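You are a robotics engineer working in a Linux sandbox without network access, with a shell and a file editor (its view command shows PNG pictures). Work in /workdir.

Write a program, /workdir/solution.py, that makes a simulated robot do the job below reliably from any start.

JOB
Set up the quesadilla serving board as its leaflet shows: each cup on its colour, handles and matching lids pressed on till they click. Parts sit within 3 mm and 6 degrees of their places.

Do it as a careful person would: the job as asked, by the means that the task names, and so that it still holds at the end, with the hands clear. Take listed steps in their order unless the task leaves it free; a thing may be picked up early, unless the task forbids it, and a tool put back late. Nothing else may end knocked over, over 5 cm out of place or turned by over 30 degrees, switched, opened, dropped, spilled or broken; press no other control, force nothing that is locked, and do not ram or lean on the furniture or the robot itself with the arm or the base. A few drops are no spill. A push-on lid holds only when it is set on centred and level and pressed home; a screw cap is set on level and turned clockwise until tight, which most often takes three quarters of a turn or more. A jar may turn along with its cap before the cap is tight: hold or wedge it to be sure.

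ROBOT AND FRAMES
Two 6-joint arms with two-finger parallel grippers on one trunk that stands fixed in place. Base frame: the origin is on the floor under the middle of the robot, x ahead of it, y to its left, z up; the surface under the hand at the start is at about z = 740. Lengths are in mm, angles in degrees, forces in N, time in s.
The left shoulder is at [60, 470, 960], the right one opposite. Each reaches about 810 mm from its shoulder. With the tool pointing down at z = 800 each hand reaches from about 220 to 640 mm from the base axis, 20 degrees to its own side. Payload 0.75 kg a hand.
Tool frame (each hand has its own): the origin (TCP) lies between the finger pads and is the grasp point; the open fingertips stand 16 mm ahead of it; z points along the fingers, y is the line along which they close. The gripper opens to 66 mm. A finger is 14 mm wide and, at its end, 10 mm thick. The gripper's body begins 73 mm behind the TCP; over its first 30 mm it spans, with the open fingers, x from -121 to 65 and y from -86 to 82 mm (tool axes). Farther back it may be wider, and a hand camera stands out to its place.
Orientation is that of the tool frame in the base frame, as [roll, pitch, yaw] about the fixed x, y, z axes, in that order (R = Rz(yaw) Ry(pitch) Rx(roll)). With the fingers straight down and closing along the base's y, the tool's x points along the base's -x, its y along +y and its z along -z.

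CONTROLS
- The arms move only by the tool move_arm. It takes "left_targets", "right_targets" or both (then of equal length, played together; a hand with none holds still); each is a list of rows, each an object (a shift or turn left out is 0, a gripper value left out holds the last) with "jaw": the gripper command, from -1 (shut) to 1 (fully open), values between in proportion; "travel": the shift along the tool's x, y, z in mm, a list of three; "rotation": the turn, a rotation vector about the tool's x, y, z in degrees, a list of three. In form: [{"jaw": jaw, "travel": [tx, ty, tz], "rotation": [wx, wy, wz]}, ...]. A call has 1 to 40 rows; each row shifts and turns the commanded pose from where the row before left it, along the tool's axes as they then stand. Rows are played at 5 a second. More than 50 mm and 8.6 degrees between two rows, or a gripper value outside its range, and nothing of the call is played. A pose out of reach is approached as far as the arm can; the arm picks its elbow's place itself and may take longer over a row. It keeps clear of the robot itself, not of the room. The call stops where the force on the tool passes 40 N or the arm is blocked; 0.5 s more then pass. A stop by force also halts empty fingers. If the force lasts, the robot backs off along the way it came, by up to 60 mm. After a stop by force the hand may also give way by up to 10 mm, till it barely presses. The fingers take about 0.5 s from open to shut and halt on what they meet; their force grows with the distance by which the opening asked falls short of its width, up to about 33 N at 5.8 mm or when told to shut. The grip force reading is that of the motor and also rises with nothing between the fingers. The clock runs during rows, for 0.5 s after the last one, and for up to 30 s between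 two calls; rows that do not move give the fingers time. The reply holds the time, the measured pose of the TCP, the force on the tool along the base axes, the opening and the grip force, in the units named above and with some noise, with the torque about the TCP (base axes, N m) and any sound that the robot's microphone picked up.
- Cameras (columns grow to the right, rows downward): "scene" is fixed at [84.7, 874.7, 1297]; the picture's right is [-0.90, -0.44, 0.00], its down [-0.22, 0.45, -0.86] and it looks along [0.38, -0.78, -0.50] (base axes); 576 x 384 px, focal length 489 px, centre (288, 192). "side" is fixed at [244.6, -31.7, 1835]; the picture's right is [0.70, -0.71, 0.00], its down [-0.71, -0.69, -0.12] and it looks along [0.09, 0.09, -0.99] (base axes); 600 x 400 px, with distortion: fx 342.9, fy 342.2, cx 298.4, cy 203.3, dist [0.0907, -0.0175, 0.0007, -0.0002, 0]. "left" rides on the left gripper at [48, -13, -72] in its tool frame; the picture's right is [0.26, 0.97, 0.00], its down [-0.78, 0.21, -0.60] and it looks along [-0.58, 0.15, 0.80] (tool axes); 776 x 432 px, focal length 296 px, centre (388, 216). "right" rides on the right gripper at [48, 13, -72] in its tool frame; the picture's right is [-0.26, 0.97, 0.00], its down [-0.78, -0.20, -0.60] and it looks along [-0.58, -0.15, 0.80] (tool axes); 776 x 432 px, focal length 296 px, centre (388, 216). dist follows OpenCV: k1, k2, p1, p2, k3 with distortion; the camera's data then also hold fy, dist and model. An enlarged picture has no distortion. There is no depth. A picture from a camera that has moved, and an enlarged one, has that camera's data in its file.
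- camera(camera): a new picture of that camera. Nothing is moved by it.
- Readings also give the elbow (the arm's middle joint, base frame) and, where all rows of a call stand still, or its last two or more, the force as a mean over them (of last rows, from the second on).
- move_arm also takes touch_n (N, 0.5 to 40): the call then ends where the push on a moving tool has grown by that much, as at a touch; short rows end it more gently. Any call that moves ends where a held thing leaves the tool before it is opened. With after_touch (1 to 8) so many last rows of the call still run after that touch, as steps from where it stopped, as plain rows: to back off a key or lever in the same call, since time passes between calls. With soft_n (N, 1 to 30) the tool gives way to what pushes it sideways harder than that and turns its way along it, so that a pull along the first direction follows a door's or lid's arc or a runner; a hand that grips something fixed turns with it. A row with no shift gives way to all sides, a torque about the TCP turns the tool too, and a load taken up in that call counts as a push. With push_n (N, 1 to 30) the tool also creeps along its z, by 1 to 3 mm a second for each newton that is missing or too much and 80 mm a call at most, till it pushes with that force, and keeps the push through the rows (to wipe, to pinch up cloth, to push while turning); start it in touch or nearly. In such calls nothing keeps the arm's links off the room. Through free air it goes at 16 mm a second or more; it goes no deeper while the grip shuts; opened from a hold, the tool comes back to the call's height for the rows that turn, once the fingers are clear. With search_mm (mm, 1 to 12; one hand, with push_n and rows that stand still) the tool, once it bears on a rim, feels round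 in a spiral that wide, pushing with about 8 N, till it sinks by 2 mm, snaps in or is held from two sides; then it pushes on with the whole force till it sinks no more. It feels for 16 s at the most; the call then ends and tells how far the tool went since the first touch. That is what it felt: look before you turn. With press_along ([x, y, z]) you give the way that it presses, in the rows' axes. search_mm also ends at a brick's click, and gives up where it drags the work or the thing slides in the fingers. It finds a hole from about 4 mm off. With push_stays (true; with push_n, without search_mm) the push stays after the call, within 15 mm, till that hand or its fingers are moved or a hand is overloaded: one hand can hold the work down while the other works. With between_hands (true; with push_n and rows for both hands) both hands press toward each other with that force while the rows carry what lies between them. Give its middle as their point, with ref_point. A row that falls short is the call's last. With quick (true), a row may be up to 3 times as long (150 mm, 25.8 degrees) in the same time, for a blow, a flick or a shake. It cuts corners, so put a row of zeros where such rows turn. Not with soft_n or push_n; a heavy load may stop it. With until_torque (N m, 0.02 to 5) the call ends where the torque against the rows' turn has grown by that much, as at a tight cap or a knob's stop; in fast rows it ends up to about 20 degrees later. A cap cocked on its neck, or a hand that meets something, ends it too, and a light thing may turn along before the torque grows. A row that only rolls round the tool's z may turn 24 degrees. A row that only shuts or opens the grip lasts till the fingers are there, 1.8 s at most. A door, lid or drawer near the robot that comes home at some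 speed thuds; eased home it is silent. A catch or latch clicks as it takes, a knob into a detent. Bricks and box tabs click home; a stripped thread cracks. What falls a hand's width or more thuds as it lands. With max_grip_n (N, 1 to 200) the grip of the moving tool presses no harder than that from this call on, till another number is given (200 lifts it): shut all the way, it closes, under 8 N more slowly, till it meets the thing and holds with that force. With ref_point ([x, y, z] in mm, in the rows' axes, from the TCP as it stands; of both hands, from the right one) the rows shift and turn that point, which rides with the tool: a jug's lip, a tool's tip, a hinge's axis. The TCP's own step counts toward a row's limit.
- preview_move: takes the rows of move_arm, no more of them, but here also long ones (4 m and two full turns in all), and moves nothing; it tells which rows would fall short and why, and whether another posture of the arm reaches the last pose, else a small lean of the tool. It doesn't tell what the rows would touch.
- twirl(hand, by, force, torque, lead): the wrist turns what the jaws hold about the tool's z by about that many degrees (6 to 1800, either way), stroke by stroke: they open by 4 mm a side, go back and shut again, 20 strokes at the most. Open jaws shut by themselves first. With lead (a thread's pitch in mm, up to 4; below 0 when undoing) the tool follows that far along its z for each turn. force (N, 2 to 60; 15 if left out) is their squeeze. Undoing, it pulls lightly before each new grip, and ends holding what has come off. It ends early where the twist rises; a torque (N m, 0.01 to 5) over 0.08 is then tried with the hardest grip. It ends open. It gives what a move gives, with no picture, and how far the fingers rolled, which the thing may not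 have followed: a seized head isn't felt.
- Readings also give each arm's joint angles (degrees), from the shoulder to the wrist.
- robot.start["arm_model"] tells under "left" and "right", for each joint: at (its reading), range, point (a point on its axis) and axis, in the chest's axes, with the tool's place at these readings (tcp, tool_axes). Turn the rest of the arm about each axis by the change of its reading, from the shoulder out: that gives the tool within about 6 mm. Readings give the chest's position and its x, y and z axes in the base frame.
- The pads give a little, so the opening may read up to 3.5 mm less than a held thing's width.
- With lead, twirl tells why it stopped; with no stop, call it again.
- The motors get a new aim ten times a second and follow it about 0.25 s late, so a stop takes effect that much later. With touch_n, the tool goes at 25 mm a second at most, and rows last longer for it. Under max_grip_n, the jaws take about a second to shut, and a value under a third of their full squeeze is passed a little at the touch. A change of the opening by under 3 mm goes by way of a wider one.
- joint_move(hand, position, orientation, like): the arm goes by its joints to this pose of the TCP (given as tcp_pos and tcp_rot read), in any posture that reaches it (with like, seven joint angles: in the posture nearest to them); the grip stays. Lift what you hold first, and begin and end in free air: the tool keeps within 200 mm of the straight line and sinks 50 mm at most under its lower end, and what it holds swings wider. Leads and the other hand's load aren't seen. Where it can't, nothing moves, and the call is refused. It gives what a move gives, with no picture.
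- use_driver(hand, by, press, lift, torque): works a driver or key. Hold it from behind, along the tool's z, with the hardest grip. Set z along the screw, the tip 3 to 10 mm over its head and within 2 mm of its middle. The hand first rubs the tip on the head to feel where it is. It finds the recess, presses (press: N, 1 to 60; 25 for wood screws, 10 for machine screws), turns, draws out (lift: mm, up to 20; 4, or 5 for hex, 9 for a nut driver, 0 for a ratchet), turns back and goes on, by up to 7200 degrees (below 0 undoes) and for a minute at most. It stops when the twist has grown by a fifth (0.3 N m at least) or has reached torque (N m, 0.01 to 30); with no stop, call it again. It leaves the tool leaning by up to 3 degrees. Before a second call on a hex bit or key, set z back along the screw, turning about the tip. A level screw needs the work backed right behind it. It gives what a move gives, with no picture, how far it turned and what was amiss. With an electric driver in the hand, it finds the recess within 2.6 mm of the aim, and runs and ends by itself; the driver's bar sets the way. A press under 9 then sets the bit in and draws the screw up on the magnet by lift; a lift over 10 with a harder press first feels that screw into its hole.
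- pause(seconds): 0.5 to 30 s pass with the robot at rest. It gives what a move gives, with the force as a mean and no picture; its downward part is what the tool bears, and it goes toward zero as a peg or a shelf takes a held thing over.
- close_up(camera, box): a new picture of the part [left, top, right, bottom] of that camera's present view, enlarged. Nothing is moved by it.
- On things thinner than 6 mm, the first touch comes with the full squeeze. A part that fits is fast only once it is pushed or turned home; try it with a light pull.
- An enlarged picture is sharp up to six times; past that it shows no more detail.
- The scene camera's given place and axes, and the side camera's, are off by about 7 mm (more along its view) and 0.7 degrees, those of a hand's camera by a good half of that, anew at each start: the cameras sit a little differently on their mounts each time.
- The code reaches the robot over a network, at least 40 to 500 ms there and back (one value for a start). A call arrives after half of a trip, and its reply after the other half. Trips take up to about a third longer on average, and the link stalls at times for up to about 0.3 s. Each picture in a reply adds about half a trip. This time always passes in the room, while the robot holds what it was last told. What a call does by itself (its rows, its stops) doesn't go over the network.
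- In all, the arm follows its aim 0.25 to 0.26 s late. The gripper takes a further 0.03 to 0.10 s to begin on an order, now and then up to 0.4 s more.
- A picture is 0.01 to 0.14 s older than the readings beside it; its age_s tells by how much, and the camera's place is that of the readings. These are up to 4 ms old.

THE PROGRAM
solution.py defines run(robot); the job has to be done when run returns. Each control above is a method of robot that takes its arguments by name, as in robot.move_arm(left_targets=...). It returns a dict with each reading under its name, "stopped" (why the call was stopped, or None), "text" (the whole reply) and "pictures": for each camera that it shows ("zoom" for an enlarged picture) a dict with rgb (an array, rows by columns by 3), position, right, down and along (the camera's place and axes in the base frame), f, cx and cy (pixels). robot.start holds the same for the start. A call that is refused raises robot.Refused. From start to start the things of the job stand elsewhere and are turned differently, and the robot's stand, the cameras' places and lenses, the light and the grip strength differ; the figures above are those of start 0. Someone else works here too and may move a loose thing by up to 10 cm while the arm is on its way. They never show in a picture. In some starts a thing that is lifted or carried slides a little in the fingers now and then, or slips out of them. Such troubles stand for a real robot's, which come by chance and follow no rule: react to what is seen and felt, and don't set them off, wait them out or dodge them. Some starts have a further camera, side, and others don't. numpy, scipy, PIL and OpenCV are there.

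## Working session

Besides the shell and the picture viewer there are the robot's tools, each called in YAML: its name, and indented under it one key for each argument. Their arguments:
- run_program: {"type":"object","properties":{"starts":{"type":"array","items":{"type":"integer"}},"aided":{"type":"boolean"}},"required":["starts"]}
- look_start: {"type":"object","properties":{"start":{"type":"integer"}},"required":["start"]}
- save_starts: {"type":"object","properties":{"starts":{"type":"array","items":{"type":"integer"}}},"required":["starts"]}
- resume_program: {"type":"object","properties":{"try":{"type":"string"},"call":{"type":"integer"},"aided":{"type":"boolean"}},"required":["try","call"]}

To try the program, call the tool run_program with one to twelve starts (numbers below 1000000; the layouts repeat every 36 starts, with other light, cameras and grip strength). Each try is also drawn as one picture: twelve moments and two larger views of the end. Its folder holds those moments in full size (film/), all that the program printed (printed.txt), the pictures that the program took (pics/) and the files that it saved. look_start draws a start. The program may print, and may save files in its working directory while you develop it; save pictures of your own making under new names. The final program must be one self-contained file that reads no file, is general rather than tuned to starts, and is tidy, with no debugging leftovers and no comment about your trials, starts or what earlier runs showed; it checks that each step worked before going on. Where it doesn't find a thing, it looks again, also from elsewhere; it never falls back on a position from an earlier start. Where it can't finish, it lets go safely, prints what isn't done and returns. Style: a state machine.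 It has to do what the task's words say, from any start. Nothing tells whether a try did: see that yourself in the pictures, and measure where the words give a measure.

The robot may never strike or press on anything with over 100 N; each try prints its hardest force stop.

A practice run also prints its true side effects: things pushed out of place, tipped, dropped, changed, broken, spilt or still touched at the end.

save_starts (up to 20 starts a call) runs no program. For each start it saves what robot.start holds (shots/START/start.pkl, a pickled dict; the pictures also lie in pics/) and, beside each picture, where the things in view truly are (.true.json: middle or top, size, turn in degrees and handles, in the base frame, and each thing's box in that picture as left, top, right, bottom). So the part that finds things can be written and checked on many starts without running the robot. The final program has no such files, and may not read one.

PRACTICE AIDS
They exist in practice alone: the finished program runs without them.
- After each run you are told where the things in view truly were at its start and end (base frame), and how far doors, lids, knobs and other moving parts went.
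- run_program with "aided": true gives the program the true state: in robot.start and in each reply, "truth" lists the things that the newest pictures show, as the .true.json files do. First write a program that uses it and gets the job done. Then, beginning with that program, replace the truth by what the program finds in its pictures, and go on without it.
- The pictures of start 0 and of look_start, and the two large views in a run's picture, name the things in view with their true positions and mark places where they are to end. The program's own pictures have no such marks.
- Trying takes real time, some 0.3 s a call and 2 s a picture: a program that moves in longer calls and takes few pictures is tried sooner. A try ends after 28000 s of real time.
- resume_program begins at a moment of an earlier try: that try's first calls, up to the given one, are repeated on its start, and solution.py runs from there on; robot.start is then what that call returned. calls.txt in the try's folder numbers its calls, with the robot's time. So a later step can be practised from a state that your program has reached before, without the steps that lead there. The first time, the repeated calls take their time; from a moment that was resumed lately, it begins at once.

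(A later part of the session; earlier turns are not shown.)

run_program:
  starts: [145,148,149,150,151,154,157,158]

```text
start 145: the program ran to its end; ended at 1671 s after 834 calls; force stops 0; side effects: none; picture: runs/033_start145/film.png
truly, at the start (base frame, mm): serving board middle [389.0, -75.0, 757.0], turned -86.0 degrees; divider middle [367.0, 263.0, 769.0], turned -83.0 degrees; divider middle [371.0, 233.0, 769.0], turned -83.0 degrees; divider middle [374.0, 204.0, 769.0], turned -83.0 degrees; divider middle [378.0, 174.0, 769.0], turned -83.0 degrees; divider middle [381.0, 144.0, 769.0], turned -83.0 degrees; dip spoon middle [289.0, 244.0, 786.0], turned -83.0 degrees; dip spoon middle [295.0, 194.0, 786.0], turned -83.0 degrees; dip spoon middle [301.0, 144.0, 786.0], turned -83.0 degrees; toasted quesadilla middle [465.0, 224.0, 766.0], turned 0.0 degrees; toasted quesadilla middle [591.0, 87.0, 766.0], turned 87.0 degrees; toasted quesadilla middle [556.0, 182.0, 770.0], turned -93.0 degrees; toasted quesadilla middle [554.0, 148.0, 770.0], turned -93.0 degrees; salsa cup middle [466.0, -403.0, 757.0], turned -32.0 degrees; sour cream cup middle [591.0, -103.0, 757.0], turned 26.0 degrees; guacamole cup middle [453.0, -311.0, 757.0], turned -36.0 degrees
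truly, at the end (base frame, mm): serving board middle [389.0, -75.0, 757.0], turned -86.0 degrees; divider middle [390.0, -79.0, 775.0], turned -86.0 degrees; divider middle [387.0, -51.0, 775.0], turned 94.0 degrees; divider middle [384.0, -21.0, 775.0], turned 94.0 degrees; divider middle [383.0, 8.0, 775.0], turned -86.0 degrees; divider middle [381.0, 36.0, 775.0], turned -86.0 degrees; dip spoon middle [398.0, -179.0, 790.0], turned -87.0 degrees; dip spoon middle [334.0, -184.0, 790.0], turned -87.0 degrees; dip spoon middle [461.0, -174.0, 790.0], turned -86.0 degrees; toasted quesadilla middle [389.0, -64.0, 790.0], turned -86.0 degrees; toasted quesadilla middle [381.0, 22.0, 790.0], turned 94.0 degrees; toasted quesadilla middle [386.0, -36.0, 790.0], turned -86.0 degrees; toasted quesadilla middle [384.0, -6.0, 790.0], turned -85.0 degrees; salsa cup middle [331.0, -133.0, 772.0], turned 22.0 degrees; sour cream cup middle [394.0, -128.0, 772.0], turned 135.0 degrees; guacamole cup middle [457.0, -123.0, 772.0], turned -33.0 degrees
277 APPROACH: the red cup is not where it was
834 834 calls 1250

start 148: the program ran to its end; ended at 1276 s after 749 calls; force stops 0; side effects: none; picture: runs/033_start148/film.png
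truly, at the start (base frame, mm): serving board middle [386.0, 115.0, 757.0], turned -92.0 degrees; divider middle [382.0, 452.0, 769.0], turned -97.0 degrees; divider middle [378.0, 423.0, 769.0], turned -97.0 degrees; divider middle [375.0, 393.0, 769.0], turned -97.0 degrees; divider middle [371.0, 363.0, 769.0], turned -97.0 degrees; divider middle [367.0, 333.0, 769.0], turned -97.0 degrees; dip spoon middle [302.0, 453.0, 786.0], turned -97.0 degrees; dip spoon middle [295.0, 403.0, 786.0], turned -97.0 degrees; dip spoon middle [289.0, 353.0, 786.0], turned -97.0 degrees; toasted quesadilla middle [523.0, 439.0, 770.0], turned -88.0 degrees; toasted quesadilla middle [696.0, 416.0, 766.0], turned 111.0 degrees; toasted quesadilla middle [531.0, 234.0, 766.0], turned 179.0 degrees; toasted quesadilla middle [656.0, 228.0, 766.0], turned -7.0 degrees; salsa cup middle [569.0, 66.0, 757.0], turned 132.0 degrees; sour cream cup middle [418.0, -124.0, 757.0], turned 50.0 degrees; guacamole cup middle [295.0, -120.0, 757.0], turned 125.0 degrees
truly, at the end (base frame, mm): serving board middle [385.0, 117.0, 757.0], turned -92.0 degrees; divider middle [388.0, 200.0, 775.0], turned -92.0 degrees; divider middle [389.0, 229.0, 775.0], turned -92.0 degrees; divider middle [387.0, 171.0, 775.0], turned -92.0 degrees; divider middle [386.0, 142.0, 775.0], turned -92.0 degrees; divider middle [385.0, 113.0, 775.0], turned -92.0 degrees; dip spoon middle [319.0, 15.0, 790.0], turned 87.0 degrees; dip spoon middle [381.0, 12.0, 790.0], turned -92.0 degrees; dip spoon middle [444.0, 10.0, 790.0], turned -91.0 degrees; toasted quesadilla middle [385.0, 127.0, 790.0], turned -92.0 degrees; toasted quesadilla middle [387.0, 186.0, 790.0], turned -92.0 degrees; toasted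 quesadilla middle [386.0, 157.0, 790.0], turned -92.0 degrees; toasted quesadilla middle [388.0, 215.0, 790.0], turned -92.0 degrees; salsa cup middle [320.0, 65.0, 772.0], turned 158.0 degrees; sour cream cup middle [383.0, 64.0, 772.0], turned 110.0 degrees; guacamole cup middle [446.0, 62.0, 772.0], turned -164.0 degrees
190 INSERT: the divider does not go down into its place
580 ALIGN: the quesadilla seems to have moved in the fingers
668 ALIGN: the quesadilla seems to have moved in the fingers
749 749 calls 1028

start 149: the program ran to its end; ended at 1418 s after 698 calls; force stops 0; side effects: none; picture: runs/033_start149/film.png
truly, at the start (base frame, mm): serving board middle [398.0, 77.0, 757.0], turned -89.0 degrees; divider middle [425.0, 416.0, 769.0], turned -86.0 degrees; divider middle [427.0, 386.0, 769.0], turned -86.0 degrees; divider middle [430.0, 356.0, 769.0], turned -86.0 degrees; divider middle [432.0, 326.0, 769.0], turned -86.0 degrees; divider middle [434.0, 296.0, 769.0], turned -86.0 degrees; dip spoon middle [346.0, 400.0, 786.0], turned -86.0 degrees; dip spoon middle [350.0, 350.0, 786.0], turned -86.0 degrees; dip spoon middle [353.0, 300.0, 786.0], turned -86.0 degrees; toasted quesadilla middle [550.0, 386.0, 770.0], turned -90.0 degrees; toasted quesadilla middle [608.0, 196.0, 766.0], turned 35.0 degrees; toasted quesadilla middle [263.0, 160.0, 766.0], turned 3.0 degrees; toasted quesadilla middle [550.0, 284.0, 770.0], turned -90.0 degrees; salsa cup middle [414.0, -264.0, 757.0], turned 56.0 degrees; sour cream cup middle [554.0, -56.0, 757.0], turned 97.0 degrees; guacamole cup middle [350.0, -178.0, 757.0], turned 66.0 degrees
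truly, at the end (base frame, mm): serving board middle [397.0, 77.0, 757.0], turned -89.0 degrees; divider middle [398.0, 73.0, 775.0], turned -89.0 degrees; divider middle [397.0, 102.0, 775.0], turned -89.0 degrees; divider middle [397.0, 131.0, 775.0], turned -89.0 degrees; divider middle [396.0, 160.0, 775.0], turned -89.0 degrees; divider middle [394.0, 189.0, 775.0], turned -89.0 degrees; dip spoon middle [462.0, -26.0, 790.0], turned -86.0 degrees; dip spoon middle [337.0, -30.0, 790.0], turned -89.0 degrees; dip spoon middle [399.0, -28.0, 790.0], turned -89.0 degrees; toasted quesadilla middle [397.0, 87.0, 790.0], turned -89.0 degrees; toasted quesadilla middle [395.0, 175.0, 790.0], turned 91.0 degrees; toasted quesadilla middle [396.0, 146.0, 790.0], turned 91.0 degrees; toasted quesadilla middle [396.0, 117.0, 790.0], turned -90.0 degrees; salsa cup middle [335.0, 23.0, 772.0], turned 147.0 degrees; sour cream cup middle [399.0, 24.0, 772.0], turned 98.0 degrees; guacamole cup middle [462.0, 25.0, 772.0], turned -24.0 degrees
68 GRASP: the hand does not get to the handle
698 698 calls 1132

start 150: the program ran to its end; ended at 1458 s after 763 calls; force stops 0; side effects: none; picture: runs/033_start150/film.png
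truly, at the start (base frame, mm): serving board middle [412.0, 18.0, 757.0], turned -92.0 degrees; divider middle [379.0, 356.0, 769.0], turned -89.0 degrees; divider middle [380.0, 326.0, 769.0], turned -89.0 degrees; divider middle [380.0, 296.0, 769.0], turned -89.0 degrees; divider middle [380.0, 266.0, 769.0], turned -89.0 degrees; divider middle [381.0, 236.0, 769.0], turned -89.0 degrees; dip spoon middle [300.0, 345.0, 786.0], turned -89.0 degrees; dip spoon middle [300.0, 295.0, 786.0], turned -89.0 degrees; dip spoon middle [301.0, 245.0, 786.0], turned -89.0 degrees; toasted quesadilla middle [648.0, 121.0, 766.0], turned -149.0 degrees; toasted quesadilla middle [645.0, 284.0, 770.0], turned -92.0 degrees; toasted quesadilla middle [491.0, 287.0, 766.0], turned 173.0 degrees; toasted quesadilla middle [563.0, -66.0, 766.0], turned 153.0 degrees; salsa cup middle [483.0, -227.0, 757.0], turned 77.0 degrees; sour cream cup middle [298.0, -335.0, 757.0], turned -52.0 degrees; guacamole cup middle [311.0, -206.0, 757.0], turned -152.0 degrees
truly, at the end (base frame, mm): serving board middle [412.0, 19.0, 757.0], turned -92.0 degrees; divider middle [416.0, 130.0, 775.0], turned -92.0 degrees; divider middle [415.0, 101.0, 775.0], turned -92.0 degrees; divider middle [413.0, 43.0, 775.0], turned -92.0 degrees; divider middle [413.0, 73.0, 775.0], turned -92.0 degrees; divider middle [412.0, 15.0, 775.0], turned -92.0 degrees; dip spoon middle [470.0, -89.0, 790.0], turned -93.0 degrees; dip spoon middle [408.0, -86.0, 790.0], turned -93.0 degrees; dip spoon middle [345.0, -84.0, 790.0], turned -91.0 degrees; toasted quesadilla middle [415.0, 116.0, 790.0], turned -92.0 degrees; toasted quesadilla middle [412.0, 57.0, 790.0], turned -92.0 degrees; toasted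 quesadilla middle [412.0, 28.0, 790.0], turned -92.0 degrees; toasted quesadilla middle [414.0, 87.0, 790.0], turned -93.0 degrees; salsa cup middle [347.0, -32.0, 772.0], turned 106.0 degrees; sour cream cup middle [411.0, -35.0, 772.0], turned 35.0 degrees; guacamole cup middle [473.0, -37.0, 772.0], turned -82.0 degrees
763 763 calls 1120

start 151: the program ran to its end; ended at 1601 s after 753 calls; force stops 0; side effects: none; picture: runs/033_start151/film.png
truly, at the start (base frame, mm): serving board middle [388.0, 127.0, 757.0], turned -87.0 degrees; divider middle [413.0, 448.0, 769.0], turned -93.0 degrees; divider middle [412.0, 418.0, 769.0], turned -93.0 degrees; divider middle [410.0, 388.0, 769.0], turned -93.0 degrees; divider middle [408.0, 358.0, 769.0], turned -93.0 degrees; divider middle [407.0, 328.0, 769.0], turned -93.0 degrees; dip spoon middle [333.0, 442.0, 786.0], turned -93.0 degrees; dip spoon middle [330.0, 392.0, 786.0], turned -93.0 degrees; dip spoon middle [327.0, 343.0, 786.0], turned -93.0 degrees; toasted quesadilla middle [564.0, 441.0, 770.0], turned -90.0 degrees; toasted quesadilla middle [564.0, 407.0, 770.0], turned -90.0 degrees; toasted quesadilla middle [564.0, 373.0, 770.0], turned -90.0 degrees; toasted quesadilla middle [648.0, 362.0, 766.0], turned -177.0 degrees; salsa cup middle [488.0, -141.0, 757.0], turned 32.0 degrees; sour cream cup middle [581.0, -22.0, 757.0], turned -6.0 degrees; guacamole cup middle [306.0, -132.0, 757.0], turned -131.0 degrees
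truly, at the end (base frame, mm): serving board middle [388.0, 127.0, 757.0], turned -87.0 degrees; divider middle [389.0, 123.0, 775.0], turned -86.0 degrees; divider middle [387.0, 152.0, 775.0], turned -87.0 degrees; divider middle [385.0, 181.0, 775.0], turned -87.0 degrees; divider middle [384.0, 210.0, 775.0], turned -87.0 degrees; divider middle [382.0, 239.0, 775.0], turned -87.0 degrees; dip spoon middle [332.0, 19.0, 790.0], turned -85.0 degrees; dip spoon middle [395.0, 22.0, 790.0], turned -85.0 degrees; dip spoon middle [457.0, 26.0, 790.0], turned -86.0 degrees; toasted quesadilla middle [387.0, 138.0, 790.0], turned -86.0 degrees; toasted quesadilla middle [386.0, 167.0, 790.0], turned -86.0 degrees; toasted quesadilla middle [384.0, 196.0, 790.0], turned -86.0 degrees; toasted quesadilla middle [383.0, 225.0, 790.0], turned 94.0 degrees; salsa cup middle [327.0, 69.0, 772.0], turned 53.0 degrees; sour cream cup middle [391.0, 74.0, 772.0], turned -19.0 degrees; guacamole cup middle [453.0, 77.0, 772.0], turned -66.0 degrees
127 INSERT: the divider does not go down into its place
311 ALIGN: the white cup seems to have moved in the fingers
691 SHOW: the left arm did not get there: stopped in row 9 (left hand): the held thing left the tool; the commanded pose is now the measured one
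753 753 calls 1227

start 154: the program ran to its end; ended at 1493 s after 757 calls; force stops 0; side effects: none; picture: runs/033_start154/film.png
truly, at the start (base frame, mm): serving board middle [399.0, -68.0, 757.0], turned -90.0 degrees; divider middle [383.0, 246.0, 769.0], turned -94.0 degrees; divider middle [381.0, 216.0, 769.0], turned -94.0 degrees; divider middle [379.0, 186.0, 769.0], turned -94.0 degrees; divider middle [377.0, 156.0, 769.0], turned -94.0 degrees; divider middle [375.0, 126.0, 769.0], turned -94.0 degrees; dip spoon middle [303.0, 241.0, 786.0], turned -94.0 degrees; dip spoon middle [299.0, 191.0, 786.0], turned -94.0 degrees; dip spoon middle [296.0, 141.0, 786.0], turned -94.0 degrees; toasted quesadilla middle [534.0, 286.0, 766.0], turned 97.0 degrees; toasted quesadilla middle [589.0, 178.0, 770.0], turned -88.0 degrees; toasted quesadilla middle [590.0, 144.0, 770.0], turned -88.0 degrees; toasted quesadilla middle [591.0, 110.0, 770.0], turned -88.0 degrees; salsa cup middle [385.0, -282.0, 757.0], turned 98.0 degrees; sour cream cup middle [677.0, -366.0, 757.0], turned 177.0 degrees; guacamole cup middle [301.0, -335.0, 757.0], turned -107.0 degrees
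truly, at the end (base frame, mm): serving board middle [400.0, -68.0, 757.0], turned -90.0 degrees; divider middle [399.0, -73.0, 775.0], turned 90.0 degrees; divider middle [399.0, -44.0, 775.0], turned 90.0 degrees; divider middle [399.0, -14.0, 775.0], turned 90.0 degrees; divider middle [399.0, 15.0, 775.0], turned -90.0 degrees; divider middle [400.0, 44.0, 775.0], turned -90.0 degrees; dip spoon middle [337.0, -173.0, 790.0], turned -89.0 degrees; dip spoon middle [400.0, -173.0, 790.0], turned -91.0 degrees; dip spoon middle [462.0, -173.0, 790.0], turned -90.0 degrees; toasted quesadilla middle [399.0, -59.0, 790.0], turned -90.0 degrees; toasted quesadilla middle [399.0, -27.0, 790.0], turned -90.0 degrees; toasted quesadilla middle [399.0, 1.0, 790.0], turned -90.0 degrees; toasted quesadilla middle [398.0, 29.0, 790.0], turned -91.0 degrees; salsa cup middle [337.0, -122.0, 772.0], turned 113.0 degrees; sour cream cup middle [400.0, -121.0, 772.0], turned -51.0 degrees; guacamole cup middle [464.0, -122.0, 772.0], turned -108.0 degrees
757 757 calls 1152

start 157: the program ran to its end; ended at 1223 s after 737 calls; force stops 0; side effects: none; picture: runs/033_start157/film.png
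truly, at the start (base frame, mm): serving board middle [392.0, 23.0, 757.0], turned -86.0 degrees; divider middle [386.0, 369.0, 769.0], turned -89.0 degrees; divider middle [387.0, 339.0, 769.0], turned -89.0 degrees; divider middle [387.0, 309.0, 769.0], turned -89.0 degrees; divider middle [388.0, 279.0, 769.0], turned -89.0 degrees; divider middle [389.0, 249.0, 769.0], turned -89.0 degrees; dip spoon middle [306.0, 357.0, 786.0], turned -89.0 degrees; dip spoon middle [307.0, 307.0, 786.0], turned -89.0 degrees; dip spoon middle [309.0, 257.0, 786.0], turned -89.0 degrees; toasted quesadilla middle [539.0, 336.0, 770.0], turned -80.0 degrees; toasted quesadilla middle [664.0, 303.0, 766.0], turned -174.0 degrees; toasted quesadilla middle [551.0, 269.0, 770.0], turned -80.0 degrees; toasted quesadilla middle [580.0, 57.0, 766.0], turned -64.0 degrees; salsa cup middle [622.0, -156.0, 757.0], turned -18.0 degrees; sour cream cup middle [423.0, -237.0, 757.0], turned -130.0 degrees; guacamole cup middle [317.0, -221.0, 757.0], turned 101.0 degrees
truly, at the end (base frame, mm): serving board middle [392.0, 23.0, 757.0], turned -86.0 degrees; divider middle [385.0, 135.0, 775.0], turned -86.0 degrees; divider middle [386.0, 106.0, 775.0], turned -86.0 degrees; divider middle [391.0, 48.0, 775.0], turned -86.0 degrees; divider middle [389.0, 77.0, 775.0], turned -86.0 degrees; divider middle [393.0, 19.0, 775.0], turned -86.0 degrees; dip spoon middle [463.0, -78.0, 790.0], turned -86.0 degrees; dip spoon middle [336.0, -86.0, 790.0], turned -89.0 degrees; dip spoon middle [400.0, -82.0, 790.0], turned -85.0 degrees; toasted quesadilla middle [391.0, 34.0, 790.0], turned -86.0 degrees; toasted quesadilla middle [387.0, 91.0, 790.0], turned -86.0 degrees; toasted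 quesadilla middle [390.0, 64.0, 790.0], turned -86.0 degrees; toasted quesadilla middle [385.0, 119.0, 790.0], turned -86.0 degrees; salsa cup middle [332.0, -34.0, 772.0], turned 61.0 degrees; sour cream cup middle [396.0, -29.0, 772.0], turned -66.0 degrees; guacamole cup middle [459.0, -26.0, 772.0], turned 29.0 degrees
636 INSERT: the quesadilla does not go down into its place
697 INSERT: the quesadilla seems to have moved in the fingers
737 737 calls 1005

start 158: the program ran to its end; ended at 1805 s after 890 calls; force stops 0; side effects: none; picture: runs/033_start158/film.png
truly, at the start (base frame, mm): serving board middle [396.0, 14.0, 757.0], turned 94.0 degrees; divider middle [373.0, 336.0, 769.0], turned -86.0 degrees; divider middle [375.0, 307.0, 769.0], turned -86.0 degrees; divider middle [377.0, 277.0, 769.0], turned -86.0 degrees; divider middle [379.0, 247.0, 769.0], turned -86.0 degrees; divider middle [382.0, 217.0, 769.0], turned -86.0 degrees; dip spoon middle [294.0, 321.0, 786.0], turned -86.0 degrees; dip spoon middle [297.0, 271.0, 786.0], turned -86.0 degrees; dip spoon middle [301.0, 221.0, 786.0], turned -86.0 degrees; toasted quesadilla middle [581.0, 306.0, 770.0], turned -86.0 degrees; toasted quesadilla middle [584.0, 272.0, 770.0], turned -86.0 degrees; toasted quesadilla middle [518.0, 372.0, 766.0], turned -78.0 degrees; toasted quesadilla middle [589.0, 205.0, 770.0], turned -86.0 degrees; salsa cup middle [406.0, -203.0, 757.0], turned 82.0 degrees; sour cream cup middle [526.0, -267.0, 757.0], turned 162.0 degrees; guacamole cup middle [316.0, -218.0, 757.0], turned 101.0 degrees
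truly, at the end (base frame, mm): serving board middle [395.0, 12.0, 757.0], turned 94.0 degrees; divider middle [403.0, -99.0, 775.0], turned 94.0 degrees; divider middle [401.0, -70.0, 775.0], turned 94.0 degrees; divider middle [399.0, -42.0, 775.0], turned 94.0 degrees; divider middle [395.0, 16.0, 775.0], turned -86.0 degrees; divider middle [397.0, -12.0, 775.0], turned -86.0 degrees; dip spoon middle [326.0, 112.0, 790.0], turned -86.0 degrees; dip spoon middle [389.0, 116.0, 790.0], turned -85.0 degrees; dip spoon middle [451.0, 121.0, 790.0], turned -86.0 degrees; toasted quesadilla middle [399.0, -26.0, 790.0], turned -87.0 degrees; toasted quesadilla middle [396.0, 3.0, 790.0], turned -87.0 degrees; toasted quesadilla middle [403.0, -85.0, 790.0], turned 94.0 degrees; toasted quesadilla middle [399.0, -55.0, 790.0], turned -86.0 degrees; salsa cup middle [455.0, 70.0, 772.0], turned 27.0 degrees; sour cream cup middle [391.0, 67.0, 772.0], turned 152.0 degrees; guacamole cup middle [330.0, 61.0, 772.0], turned 47.0 degrees
266 INSERT: the divider does not go down into its place
654 ALIGN: the quesadilla seems to have moved in the fingers
890 890 calls 1387
```

```bash
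cd /workdir/dev; ls; cat build.py; cat lg.sh; ls /workdir/runs | tail -30
```

```text
__pycache__
a1.py
b1.py
b2.py
base.py
build.py
c1.py
c2.py
cmdlog.py
cs.py
data.py
dbg.py
devlog.py
ds.py
e.py
e1.py
e2.py
e3.py
ed.py
fds.py
fitdim.py
fl.py
j2.py
j3.py
j4.py
j5.py
joints.py
l1.py
lg.sh
mo.py
mock.py
mode.py
old
p1_geom.py
p2_shapes.py
p3_seeing.py
p4_arm.py
p5_plan.py
p6_world.py
p7_job.py
q1.py
q2.py
q3.py
q4.py
q5.py
rec.py
replay.py
s1.py
s2.py
sc.py
shapes_fit.py
snaps.py
sol.py
t10.py
t11.py
t12.py
t13.py
t14.py
t15.py
t16.py
t17.py
t18.py
t19.py
t20.py
t21.py
t22.py
t23.py
t24.py
t25.py
t26.py
t27.py
t28.py
t29.py
t4.py
t5.py
t6.py
t7.py
t8.py
t9.py
tw2.py
tw3.py
tworld.py
v0.py
x1.py
x2.py
x3.py
import glob,sys
src=''.join(open(f).read() for f in sorted(glob.glob('/workdir/dev/p[0-9]_*.py')))
open('/workdir/dev/sol.py','w').write(src)
if len(sys.argv)>1:
    foot='' if sys.argv[1]=='final' else '\n\nimport sys; sys.path.insert(0,"/workdir/dev")\n'+open('/workdir/dev/'+sys.argv[1]).read()
    open('/workdir/solution.py','w').write(src+foot)
print(len(src.splitlines()),'lines')
#!/bin/bash
# lg.sh RUN [from to]: short log, or the full log between two call numbers
d=$(ls -d /workdir/runs/$1* /tmp/mock/$1 2>/dev/null|head -1)
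if [ -z "$2" ]; then grep -e '=====' -e 'play push' -e '!!' -e 'RELEASE' -e heard -e 'out of reach' -e checked -e shown -e 'spot' $d/log.txt | sed -e 's/ | stopped in row . (.* hand)//' -e 's/play push_n=/P/' -e 's/ search_mm=/s/' -e 's/ grip [0-9.]*//' -e 's/the \(left\|right\) went:/went/' -e 's/  */ /g' | cut -c1-170
else awk -v a=$2 -v b=$3 '$1>=a && $1<=b' $d/log.txt | sed 's/  */ /g' | cut -c1-220; fi
029_start23
029_start24
029_start25
029_start26
029_start27
030_start25
031_start28
031_start29
031_start30
031_start31
031_start32
031_start33
031_start34
031_start61
032_start144
032_start146
032_start147
032_start152
032_start153
032_start155
032_start156
032_start35
033_start145
033_start148
033_start149
033_start150
033_start151
033_start154
033_start157
033_start158
```

```bash
cd /workdir/dev; cat p7_job.py
```

```text
# ---------------------------------------------------------------- the job

State = enum.Enum("State", "CALIBRATE SURVEY CHOOSE SEARCH APPROACH GRASP PASS_ON SHOW ALIGN INSERT RELEASE SQUARE "
                           "WITHDRAW CHECK RECOVER SET_ASIDE INSPECT FINISH DONE")
TRIES, MISSES, SEARCHES, SETBACKS = 12, 3, 2, 80
CALIBRATION_SIGHTS = ((230, -50, 5), (220, 0, 35), (200, 100, 15), (210, 45, 28), (190, 10, 12))
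SURVEY_SIGHTS = ((620, 70, 0), (640, 270, 0), (480, 290, 0), (330, 270, 0), (430, 250, 90))


class Job:
    """The state machine. Each state is a method that returns the next state."""

    def __init__(self, robot):
        self.robot, self.world = robot, World()
        self.arms = {hand: Arm(robot, hand) for hand in HANDS}
        self.arm = self.arms["right"]
        self.seats = [Seat(kind, local, self.world.board, kind.depth, n)
                      for n, step in enumerate(LEAFLET_STEPS) for kind, local in step]
        self.pictures, self.hints, self.unchecked, self.loosened = [], [], [], set()
        self.goal = self.seat = self.origin = self.part = self.carry = self.aim = self.witness = self.lay = None
        self.calibrated = self.touched = False
        self.setbacks = self.inspections = self.shows = self.misses = 0
        self.failed = None

    def run(self):
        state = State.CALIBRATE
        while state is not State.DONE:
            try:
                state = self.step(state)
            except Exception as trouble:
                print(f"{state.name}: {trouble}")
                self.setbacks, self.failed = self.setbacks + 1, state
                state = State.DONE if state is State.FINISH else State.RECOVER if self.setbacks < SETBACKS else State.FINISH

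    def step(self, state):
        return getattr(self, state.name.lower())()

    # ---- looking

    def use(self, hand):
        """Makes room for one arm by parking the other."""
        if self.arm.hand != hand:
            try:
                self.arm.travel(parked(self.arm.hand))
            finally:
                self.switch()
        return self.arm

    def switch(self):
        """Goes on with the other arm, and leaves this one where it is."""
        other = self.arms[OTHER[self.arm.hand]]
        other.take({**self.arm.reply, "text": ""})
        other.lose_command()
        self.arm = other

    def peer(self, point, distance, yaw=0.0, lean=0.0):
        """A view of a point from the hand in use, if it can reach a place for that."""
        arm = self.arm
        T = peering(arm.hand, point, distance, yaw, lean)
        if T is None:
            return None
        arm.travel(T, None if arm.load else WIDE_OPEN)
        view = arm.look()
        view.blockers += [(arm.load.kind.shape, arm.load.T)] if arm.load else []
        return view

    def lose(self, thing):
        """Gives up what is known of a thing's place, and looks there first."""
        self.hints.insert(0, thing.T[:3, 3])
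        if thing is self.world.board:
            self.world.board_yaw = yaw_of(thing.T)
        seats = [Seat(thing.kind, thing.local, thing.carrier)]
        if thing is self.arm.load:
            seats = [self.origin, self.seat] + [seat for seat in self.seats if seat.kind is thing.kind and not seat.kind.clicks]
        thing.haunts = [seat for seat in seats if seat.carrier]
        thing.dropped, thing.fallen = thing is self.arm.load or thing.fallen, False
        thing.carrier = thing.local = None

    def refit(self, thing, views, shifted, turned):
        """Corrects the pose of a thing on the table by some views, or finds that it has gone."""
        fitting = self.world.fit_fallen if thing.fallen else self.world.fit_standing
        fit = fitting(views, thing, thing.T, shifted, turned)
        if fit.support < FOUND + 0.1:
            wide = fitting(views, thing, thing.T, shifted + 5, turned + 3)
            fit = wide if wide.support > max(fit.support + 0.12, FOUND + 0.05) else fit
        allowance = 0.06 if thing is self.world.board or thing.fallen else 0.13 * (thing.kind.name == "cup")
        allowance -= 0.15 * (fit.share < 0.15 and apart(fit.T, thing.T) > 6)
        if fit.support > FOUND - allowance - 0.03 * min(self.world.doubts(thing.kind, thing.T), 3):
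            thing.put(fit.T)
        elif fit.seen > 30 or shifted > 2 and not self.arm.load:
            self.world.mistaken.append((thing.kind, thing.T))
            self.lose(thing)
            raise Trouble(f"the {thing.kind.title} is not where it was")

    def fit_load(self, views, slide, pivot=0.0):
        """How the held part sits between the fingers, if it may have slid by about so much and pivoted.
        A spoon may also have spun on its stem, which doesn't matter till it stands."""
        part, pads = self.arm.load, views[0].tool @ PADS
        T = pads @ turn(1, pivot) @ inv(PADS) @ clamped(self.carry.held, inv(part.local))
        rock = 0.8 if part.kind.round else 0.5
        spread = about(pads, T, [slide, 0.4, slide, rock, 1.4 * slide, rock])
        spread[5] *= not part.kind.round
        if part.kind is not SPOON:
            return self.world.fit(views, part, T, spread)
        fit = self.world.fit(views, part, T, np.c_[spread, (0, 0, 0, 0, 0, 6)])
        fit.T = fit.T @ turn(2, -offset(T, fit.T)[5])
        return fit

    def refit_load(self, view):
        """Corrects the held part's pose. Only of a handle or a divider can one view tell how it has slid."""
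        part = self.arm.load
        if part.kind is QUESADILLA:
            if likeness(self.witness, view, self.witness.tool @ part.local) < 0.95 - 0.12 * self.shows:
                raise Trouble("the quesadilla seems to have moved in the fingers")
            return
        near, far = self.fit_load([view], 1.0), self.fit_load([view], 5.0)
        vague = part.kind not in (HANDLE, DIVIDER)
        fit = far if far.support > max(near.support + 0.1 + 0.15 * vague * self.shows, 0.5) else near
        if vague and moved(part.kind.shape, near.T, fit.T) > 2 or fit.support < 0.4 - 0.15 * self.shows:
            raise Trouble(f"the {part.kind.title} seems to have moved in the fingers")
        if fit.support > 0.35:
            part.put(fit.T, self.arm)

    # ---- finding the things

    def calibrate(self):
        """Finds the board and, by views of it from many sides, where each hand truly is."""
        self.pictures, sightings, board = [], [], None
        for hand in HANDS:
            arm, side = self.use(hand), SIDE[hand]
            first = (400, (40, 160, -80)[self.setbacks % 3], BOARD_Z) if board is None else board[:3, 3]
            for yaw in (45, -20, 90):
                if self.peer(first, 320, yaw * side, 14) and arm.calibration.fit_mount(arm.picture, round(arm.opening)):
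                    break
            board = self.sight_board(arm.calibration.view(arm.picture, fingers(round(arm.opening))), board, sightings)
            for x, y, yaw in SURVEY_SIGHTS:
                point = (x, board[1, 3] + y * side - 40 * (side < 0), TABLE_Z)
                if self.peer(point, 300, yaw * side - heading(hand, point), 8 * (x > 600)):
                    self.pictures.append((arm, arm.picture))
        self.world.board.put(board)
        self.calibrated = True
        return State.SURVEY

    def sight_board(self, view, board, sightings):
        """Adds the sightings of the arm in use, beginning with the given view; returns the board's pose."""
        arm, count, misses = self.arm, 0, 0
        for sight in (None,) + CALIBRATION_SIGHTS:
            view = self.peer(board[:3, 3], sight[0], sight[1] * SIDE[arm.hand], sight[2]) if sight else view
            if view:
                self.pictures.append((arm, arm.picture))
                fit = fit_board(view, board, 0.4) if count else spot_board(view, [] if board is None else [board])
                board = board if sightings else fit.T
                if fit.support < 0.6:
                    misses += 1
                else:
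                    sightings.append(Sighting(arm.calibration, view, fit))
                    board, misfit = calibrate([each.calibration for each in self.arms.values()], sightings, board)
                    count += 1
            if misses > 1 or count and misfit.max() > 3:
                raise Trouble("the views of the board do not agree")
        if count < 3:
            raise Trouble(f"the {arm.hand} hand sees too little of the board")
        return board

    def survey(self):
        """Finds the parts in the pictures taken so far."""
        views = [arm.calibration.view(picture, fingers(round(WIDE_OPEN))) for arm, picture in self.pictures]
        self.hints = self.world.survey(views)
        return State.CHOOSE

    def search(self):
        """Looks for the missing things at the next likely place."""
        x, y = self.hints.pop(0)[:2]
        if not self.arm.load and y * SIDE[self.arm.hand] < (-110 if x < 520 else -30):
            self.use("left" if y > 0 else "right")
        sights = ((330, -50, 10), (330, 50, 10))
        if any(thing.dropped for thing in self.world.missing()):
            sights = ((310, -80, 28), (310, -20, 0), (290, 0, 32), (310, 80, 28))
        views = [self.peer((x, y, TABLE_Z), *sight) for sight in sights]
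        views = [view for view in views if view]
        if views:
            self.world.find(views, Plan(max(x - 260, 200), min(x + 260, 780), y - 260, y + 260, 3.0), 0.46)
        return State.CHOOSE

    def comb(self, seats):
        """Plans a search of the whole table for what some seats lack, unless that has been done often enough."""
        for seat in seats:
            seat.searches += 1
        if seats[0].searches <= SEARCHES:
            places = [np.array([x, y]) for x in (370, 600) for y in range(-540, 541, 180)]
            self.world.mistaken = []
            for part in self.world.parts:
                part.dropped |= seats[0].searches == SEARCHES and part.local is None
            self.hints = sorted(places, key=lambda place: (place[1] * SIDE[self.arm.hand] < 0, abs(place[1])))
        return State.CHOOSE

    # ---- deciding

    def choose(self):
        """Decides which part goes where next, and by which hand."""
        world = self.world
        if not world.missing():
            self.hints = []
        if self.hints:
            return State.SEARCH
        if self.arm.load:
            return self.go_on_with_load()
        self.note_pops()
        if self.unchecked and world.board.located:
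            return State.CHECK
        due = self.due()
        if not due:
            return State.INSPECT
        seated = [seat.part for seat in self.seats]
        loose = [part for part in world.things(*seated) if any(part.kind is seat.kind for seat in due)]
        ready = [seat for seat in due if any(part.kind is seat.kind for part in loose)]
        if not ready or not world.board.located:
            return self.comb(due)
        for goal in sorted(ready, key=lambda seat: self.urgency(seat, loose), reverse=True):
            self.goal = goal
            if self.plan([part for part in loose if part.kind is goal.kind]):
                return State.APPROACH
        for seat in ready:
            seat.tries += 3
        for part in loose:
            self.lose(part)
        raise Trouble(f"no way found to bring a {goal.kind.title} to its place")

    def due(self):
        """The seats that are still to be filled in the present step of the leaflet."""
        empty = [seat for seat in self.seats if not seat.part and self.is_open(seat)]
        return [seat for seat in empty if seat.step == empty[0].step]

    def urgency(self, seat, loose):
        """A seat comes first if a part sits badly in it, then if its part has fallen, then the farther it is."""
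        gaps = [apart(seat.T, part.T) for part in loose]
        return seat.tries > 0 and min(gaps) < 12, any(part.fallen and part.kind is seat.kind for part in loose), sum(gaps)

    def plan(self, loose):
        """Plans how to bring one of the loose parts to the goal; tells whether there is a way."""
        world, goal = self.world, self.goal
        loose = [part for part in loose if apart(part.T, goal.T) < 12] or loose
        groups = [[part] for part in loose if part.fallen] + [[part for part in loose if not part.fallen]]
        for parts, leeway in itertools.product(filter(None, groups), LEEWAYS):
            if self.plan_taking(parts, leeway) or self.plan_clearing(parts, leeway):
                return True
        return False

    def plan_taking(self, parts, leeway, *left_out):
        sources = {part: Source(Room(self.world.things(part, *left_out), *leeway), part) for part in parts}
        self.part, self.carry, self.seat = plan_move(sources, self.goal, self.stops(self.goal))
        if not self.part and parts[0].fallen:
            self.carry = plan_rescue(sources[parts[0]].room, parts[0])
            self.part, self.seat = self.carry.hand and parts[0], self.goal
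        return bool(self.part)

    def plan_clearing(self, parts, leeway):
        """Plans to take away another loose part that is in the way of one of these."""
        others = [other for other in self.world.things(*parts) if other.kind.width and not other.carrier and not other.fallen]
        for part, other in sorted(itertools.product(parts, others), key=lambda pair: apart(pair[0].T, pair[1].T)):
            if apart(part.T, other.T) < 170 and self.plan_taking([part], leeway, other):
                goal = next(seat for seat in self.seats if seat.kind is other.kind and not seat.part)
                stops = [stop for stop in self.stops(goal) if not stop.carrier and apart(stop.T, part.T) > 200]
                sources = {other: Source(Room(self.world.things(other), *leeway), other)}
                self.part, self.carry, self.seat = plan_move(sources, goal, stops, goal.step > self.goal.step)
                if self.part:
                    self.goal.tries, self.goal = self.goal.tries + 1, goal
                    return True
        return False

    def note_pops(self):
        """A pop means that a pressed part near the hand may have come loose: it is to be pressed again."""
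        for place in [place for sound, place in self.arm.sounds if sound == "pop"]:
            for seat in self.seats:
                if seat.kind.clicks and seat.part and seat.part.located and apart(seat.T, place) < 100:
                    self.loosened.add(seat.part)
                    seat.part, seat.tries = None, seat.tries + 1
        self.arm.sounds = []

    def cup_under(self, seat):
        return next(other for other in self.seats if other.kind is CUPS[seat.kind.colour]).part

    def is_open(self, seat):
        """Whether a seat can be filled and has not been given up."""
        return seat.tries < TRIES and seat.searches <= SEARCHES and (seat.kind.name != "lid" or self.cup_under(seat))

    def stops(self, goal):
        """Free places where a part can be put down on its way to the goal."""
        kind, board, rack = goal.kind, self.world.board, self.world.rack
< truncated lines 292-372 >
... self.shows, self.misses, part.fallen, part.dropped = 0, 0, False, False
        arm.load, part.carrier, part.local = part, arm, clamped(self.carry.held, nudge(self.carry.held, slid))
        if part in self.loosened and apart(part.T, self.goal.T) < 5:
            arm.move(shift(z=5) @ arm.tool, 2.5, learn=False)
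            if arm.press(20) or not arm.sounds:
                self.seat, self.aim = self.goal, inv(self.goal.T) @ self.origin.T
                return State.RELEASE
        arm.lift(45)
        if not arm.holds():
            raise Trouble(f"the {kind.title} has left the fingers")
        return State.SHOW if fallen and self.carry.lean is not None else State.CHOOSE

    def pass_on(self):
        """Hands a part that was picked up as it lay to the other hand, in a grip that can set it down."""
        giver, part = self.arm, self.arm.load
        place, grip = plan_passing(giver, part)
        if grip.cost == np.inf:
            raise Trouble(f"no way found to pass the {part.kind.title} to the other hand")
        giver.travel(place @ inv(part.local))
        fit = self.fit_load([giver.look()], 2.5)
        if fit.support > FOUND:
            part.put(fit.T, giver)
        self.switch()
        taker = self.arm
        try:
            self.take_over(giver, part, grip)
            self.switch()
        finally:
            self.arm.set_jaws(min(self.arm.opening + 20, WIDE_OPEN))
            self.arm.move(self.arm.tool @ shift(z=-70), 8, learn=False)
            self.use((taker if taker.load else giver).hand)
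        return State.SHOW

    def take_over(self, giver, part, grip):
        """Grips a part that the other hand holds out, going by the sight of it and of that hand's fingers."""
        arm, T = self.arm, part.T
        both = Group([(part.kind.whole, np.eye(4)), (fingers(round(giver.opening), True), inv(part.local))])
        arm.travel(T @ grip.pose @ shift(z=-110), WIDE_OPEN)
        for back, sigma in ((75, 5.0), (40, 2.0)):
            arm.move(T @ grip.pose @ shift(z=-back), 10, rest=2)
            fit = track([arm.look()], both, T, about(T @ grip.pose @ PADS, T, [sigma] * 3 + [0.6 * sigma] * 3))
            if fit.support < 0.35:
                raise Trouble(f"the {arm.hand} hand does not see the {part.kind.title} that is held out to it")
            T = fit.T
        arm.move(T @ grip.pose @ shift(z=-20), 5, jaws=grip.opening, rest=2, max_grip_n=200)
        for back in (8, 0, 0):
            arm.move(T @ grip.pose @ shift(z=-back), 4)
        if not arm.clasp(part.kind.width, part.kind.squeeze):
            raise Trouble(f"the fingers missed the {part.kind.title}")
        self.carry = Carry(grip.cost, arm.hand, 0, grip, grip.pose)
        giver.load, arm.load, part.carrier, part.local = None, part, arm, clamped(grip.pose, inv(T) @ arm.tool)

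    def show(self):
        """Has the other hand look at the held part from the side and against the wall, to tell how it sits in the fingers."""
        arm, part = self.arm, self.arm.load
        side, hand_shape = SIDE[arm.hand], fingers(round(arm.opening), True)
        place = shift(420, 90 * side, CLEAR_Z + 35)
        poses = [place @ turn(2, yaw) @ inv(part.local) for yaw in range(0, 360, 10)]
        arm.travel(min(poses, key=lambda T: strain(arm.hand, T) - 20 * abs(T[1, 1])))
        own, point = arm.look(), apply(part.T, (0, 0, part.kind.height / 2))
        self.shows, self.witness = self.shows + 1, own
        self.switch()
        try:
            view = self.peer(point, 280, 90 * side - heading(self.arm.hand, point), 90)
            arm.take({**self.arm.reply, "text": ""})
            tool = arm.tool
        finally:
            self.use(arm.hand)
        if view:
            fit = track([view], hand_shape, tool, [2.5, 1, 2.5, 0.3, 0.5, 0.3])
            view.frame = own.tool @ inv(fit.T if fit.support > FOUND else tool) @ view.frame
            view.blockers.append((fingers(round(arm.opening)), own.tool))
            fits = {pivot: self.fit_load([own, view], 4.0, pivot) for pivot in (0, -15, 15, -30, 30)}
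            fit = fits[max(fits, key=lambda pivot: fits[pivot].support - 0.002 * abs(pivot))]
            if fit.support > 0.35:
                part.local = inv(own.tool) @ fit.T
        return State.CHOOSE

    # ---- placing it

    def target(self):
        """The pose that the part is to have."""
        T = self.seat.T @ self.aim
        if self.seat is self.goal and self.seat.kind.name == "lid":
            T[:2, 3] = self.cup_under(self.seat).T[:2, 3]
        return T

    def above(self, height):
        """The tool's pose that holds the part so high over its place."""
        return shift(z=height) @ self.target() @ inv(self.arm.load.local)

    def height(self):
        return self.arm.load.T[2, 3] - self.target()[2, 3]

    def sight(self, shifted, turned):
        """Measures the held part and its place in one picture."""
        arm, world = self.arm, self.world
        if not arm.holds():
            raise Trouble(f"the {arm.load.kind.title} has left the fingers")
        view = arm.look()
        self.refit_load(view)
        if self.seat.carrier:
            self.refit(self.seat.carrier, [view], shifted, turned)
        if self.seat is self.goal and self.seat.kind.name == "lid":
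            cup = self.cup_under(self.seat)
            fit = world.fit([view], cup, cup.T, [0.7, 0.7, 0, 0, 0, 0])
            if fit.support > FOUND and fit.seen > 15:
                cup.put(fit.T, world.board)

    def align(self):
        """Carries the part over its place and brings it in line with it."""
        arm, depth = self.arm, self.seat.depth
        top = max(thing.corners[:, 2].max() for thing in self.world.things(arm.load))
        arm.travel(self.above(max(top + 8 - self.target()[2, 3], depth + 26)))
        self.sight(3, 2)
        arm.move(self.above(depth + 11), 8)
        self.sight(1, 0.6)
        if self.height() > depth + 22:
            raise Trouble(f"something holds up the {arm.load.kind.title}")
        arm.move(self.above(depth + 6), 3)
        return State.INSERT

    def insert(self):
        """Lowers the part into its place and, if it is of that sort, presses it home."""
        kind = self.seat.kind
        if self.seat is self.goal and kind.clicks:
            self.press_on()
        elif self.seat.depth and kind is not QUESADILLA:
            self.push_in()
        else:
            self.set_down()
        T = self.arm.load.T
        if not self.arm.clicked() and not (-9 < self.height() < 4 and apart(T, self.target()) < 6 and lean_of(T) < 9):
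            raise Trouble(f"the {kind.title} does not go down into its place")
        if kind is SPOON and self.seat.depth:
            aside = (self.target() - T) @ (0, 0, SPOON.grip_z, 1)
            self.arm.settle(shift(*aside[:2]) @ self.arm.tool, 1.3)
        return State.RELEASE

    def enter(self):
        """Lowers the part till it is just in its seat, or rests lightly on the rim."""
        self.arm.settle(self.above(self.seat.depth + 3), 1.0)
        if not self.arm.clicked():
            self.arm.move(self.above(self.seat.depth - 3.5), 1.5, learn=False)

    def feel(self, force):
        return self.arm.press(force, search_mm=3 + min(self.goal.tries, 4) / 2)

    def push_in(self):
        self.enter()
        self.arm.press(3)
        if self.height() > 4:
            self.feel(7)
            self.sight(1, 0.6)

    def press_on(self):
        arm = self.arm
        self.enter()
        clicked = arm.clicked() or self.feel(14)
        if not clicked and self.height() < 3 and apart(arm.load.T, self.target()) < 3:
            clicked = arm.press(22)
        if not clicked:
            raise Trouble(f"the {self.seat.kind.title} did not click")

    def set_down(self):
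        arm, depth = self.arm, self.seat.depth
        if depth:
            arm.settle(self.above(depth + 3), 1.3)
        arm.move(self.above(4), 3)
        if depth:
            self.sight(0.7, 0.4)
        arm.settle(self.above(1), 0.9)
        if self.height() > 3.5 and apart(arm.load.T, self.target()) < 3:
            arm.press(3)
        if self.height() > 3.5 and apart(arm.load.T, self.target()) < 3:
            self.feel(6)

    def release(self):
        arm, part, seat = self.arm, self.arm.load, self.seat
        if part in self.loosened:
            self.loosened.remove(part)
            arm.sounds = []
        arm.set_jaws(letting_go(part.kind, None).opening)
        part.put(self.target(), seat.carrier)
        self.touched = True
        arm.load, self.unchecked = None, [(part, seat)] if seat.carrier is self.world.board else []
        if seat is self.goal and part.kind.clicks:
            seat.part = part
        return State.SQUARE if part.kind is SPOON and seat is self.goal else State.WITHDRAW

    def square(self):
        """Pinches a standing spoon's dish for a moment, which turns it the right way."""
        arm, T = self.arm, self.target() @ shift(z=DISH_Z - SPOON.grip_z) @ self.carry.held
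        arm.lift(DISH_Z - SPOON.grip_z + 8)
        arm.settle(T, 1.3)
        arm.set_jaws(0, max_grip_n=10)
        arm.set_jaws(letting_go(SPOON, None).opening)
        return State.WITHDRAW

    def withdraw(self):
        arm, T = self.arm, self.arm.tool
        arm.lift(32)
        arm.move(looking(arm.hand, self.seat.kind, T, False), 15, jaws=WIDE_OPEN, rest=2, learn=False)
        return State.CHOOSE

    # ---- checking

    def check(self):
        """Looks whether parts of one sort have stayed where they were put."""
        kind = self.unchecked[0][0].kind
        checked = [(part, seat) for part, seat in self.unchecked if part.kind is kind]
        views = self.views_of([part for part, _ in checked])
        self.unchecked = [pair for pair in self.unchecked if pair not in checked]
        for part, seat in checked:
            seen = self.measure(views, part)
            if kind.clicks and seat.part:
                continue
            if seat.step is not None and (seat is self.goal or seat.part):
                seat.part = part if seen and self.is_in_place(part, seat) else None
                seat.tries += not seat.part
            if not seen:
                print(f"A {kind.title} has not stayed where it was put.")
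                self.lose(part)
        return State.CHOOSE

    def views_of(self, parts):
        """Views of parts on the board, each brought in line with the board."""
        board, kind, views = self.world.board, parts[0].kind, []
        point = np.mean([apply(part.T, (0, 0, kind.height / 2)) for part in parts], 0)
        near = len(parts) == 1 and norm(self.arm.tool[:3, 3] - point) < 140
        if not near and point[1] * SIDE[self.arm.hand] < -120:
            self.use("left" if point[1] > 0 else "right")
        across = (yaw_of(board.T) - heading(self.arm.hand, point) + 90) % 180 - 90
        closely = {SPOON: [None, (170, across)], QUESADILLA: [(170, across), (210, 0)]}.get(kind, [None])
        for sight in closely if near else [(220, across), (270, 0)]:
            view = self.peer(point, *sight) if sight else self.arm.look()
            if view:
                self.refit(board, [view], 2, 1)
                views.append((view, inv(board.T) @ view.frame))
        for view, frame in views:
            view.frame = board.T @ frame
        return [view for view, _ in views]

    def measure(self, views, part):
        """Corrects the pose of a part on the board; tells whether it is there, as far as the views show."""
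        fit, wide = (self.world.fit(views, part, part.T, scale * np.array(PLAY[part.kind.name])) for scale in (1, 3))
        fit = wide if wide.support > fit.support + 0.12 else fit
        if fit.seen < 10:
            return True
        if fit.support > FOUND:
            part.put(fit.T, self.world.board)
        return fit.support > 0.35

    def is_in_place(self, part, seat):
        """Whether a part is within its bounds; one with much play has to be well within them at first."""
        kind = part.kind
        bound = 2.9 if kind is not QUESADILLA or seat.tries > 3 else 2.5 if seat.part else 2.2
        points = [(0, 0, 0), (0, 0, kind.height / 2)]
        away = np.linalg.norm(apply(part.local, points) - apply(seat.local, points), axis=1).max()
        turned = min(norm(offset(seat.local @ turn(2, yaw), part.local)[3:]) for yaw in (0, 180))
        return away < bound + kind.round and (lean_of(part.local) if kind.round else turned) < 2 * bound

    def recover(self):
        """After a setback: gets the hand clear, and notes a part that it has lost."""
        arm, part = self.arm, self.arm.load
        if self.goal:
            self.goal.tries += 1
        arm.play([{}] * 2)
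        if part and part.kind.clicks and arm.clicked():
            return State.RELEASE
        if part and not arm.holds():
            self.lose(part)
            arm.load = None
        if not arm.load and arm.opening < WIDE_OPEN - 8:
            arm.set_jaws(arm.opening + 8)
        arm.anchored = False
        if arm.tool[2, 3] < CLEAR_Z + 20:
            arm.lift(40)
        if arm.load and self.failed in (State.ALIGN, State.INSERT):
            self.misses += 1
            return State.SHOW
        return State.CHOOSE if self.calibrated else State.CALIBRATE

    def set_aside(self):
        """Puts the held part on a free spot of the table: upright, or else as it lay."""
        arm, part = self.arm, self.arm.load
        room, rest = Room(self.world.things(part), *LEEWAYS[-1]), pose(self.lay[:3, :3] if self.carry.lean is None else None)
        rest = shift(z=-apply(rest, part.kind.shape.corners)[:, 2].min()) @ rest @ inv(part.local)
        poses = [spot @ turn(2, yaw) @ rest for spot in self.world.clearings(part.kind) for yaw in part.kind.turns]
        arm.travel(shift(z=12) @ min(poses, key=lambda T: strain(arm.hand, T) + room.crowding(T, WIDE_OPEN)))
        arm.press(3)
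        arm.set_jaws(arm.opening + 12)
        self.lose(part)
        arm.load = None
        arm.lift(60)
        return State.CHOOSE

    def inspect(self):
        """Has the parts that stand loosely looked at once more, since placing one may have moved another."""
        self.inspections += 1
        if self.touched and self.inspections < 5:
            self.unchecked = [(seat.part, seat) for seat in self.seats if seat.part and seat.kind in (SPOON, QUESADILLA)]
        self.touched = False
        return State.CHOOSE if self.unchecked and self.world.board.located else State.FINISH

    def finish(self):
        """Puts down what is still held, takes the hands away and tells what isn't done."""
        for seat in self.seats:
            if not seat.part:
                print(f"Not done: a {seat.kind.title} is not in its place.")
        if self.arm.load:
            self.set_aside()
        self.arm.travel(parked(self.arm.hand))
        return State.DONE


def run(robot):
    Job(robot).run()
```

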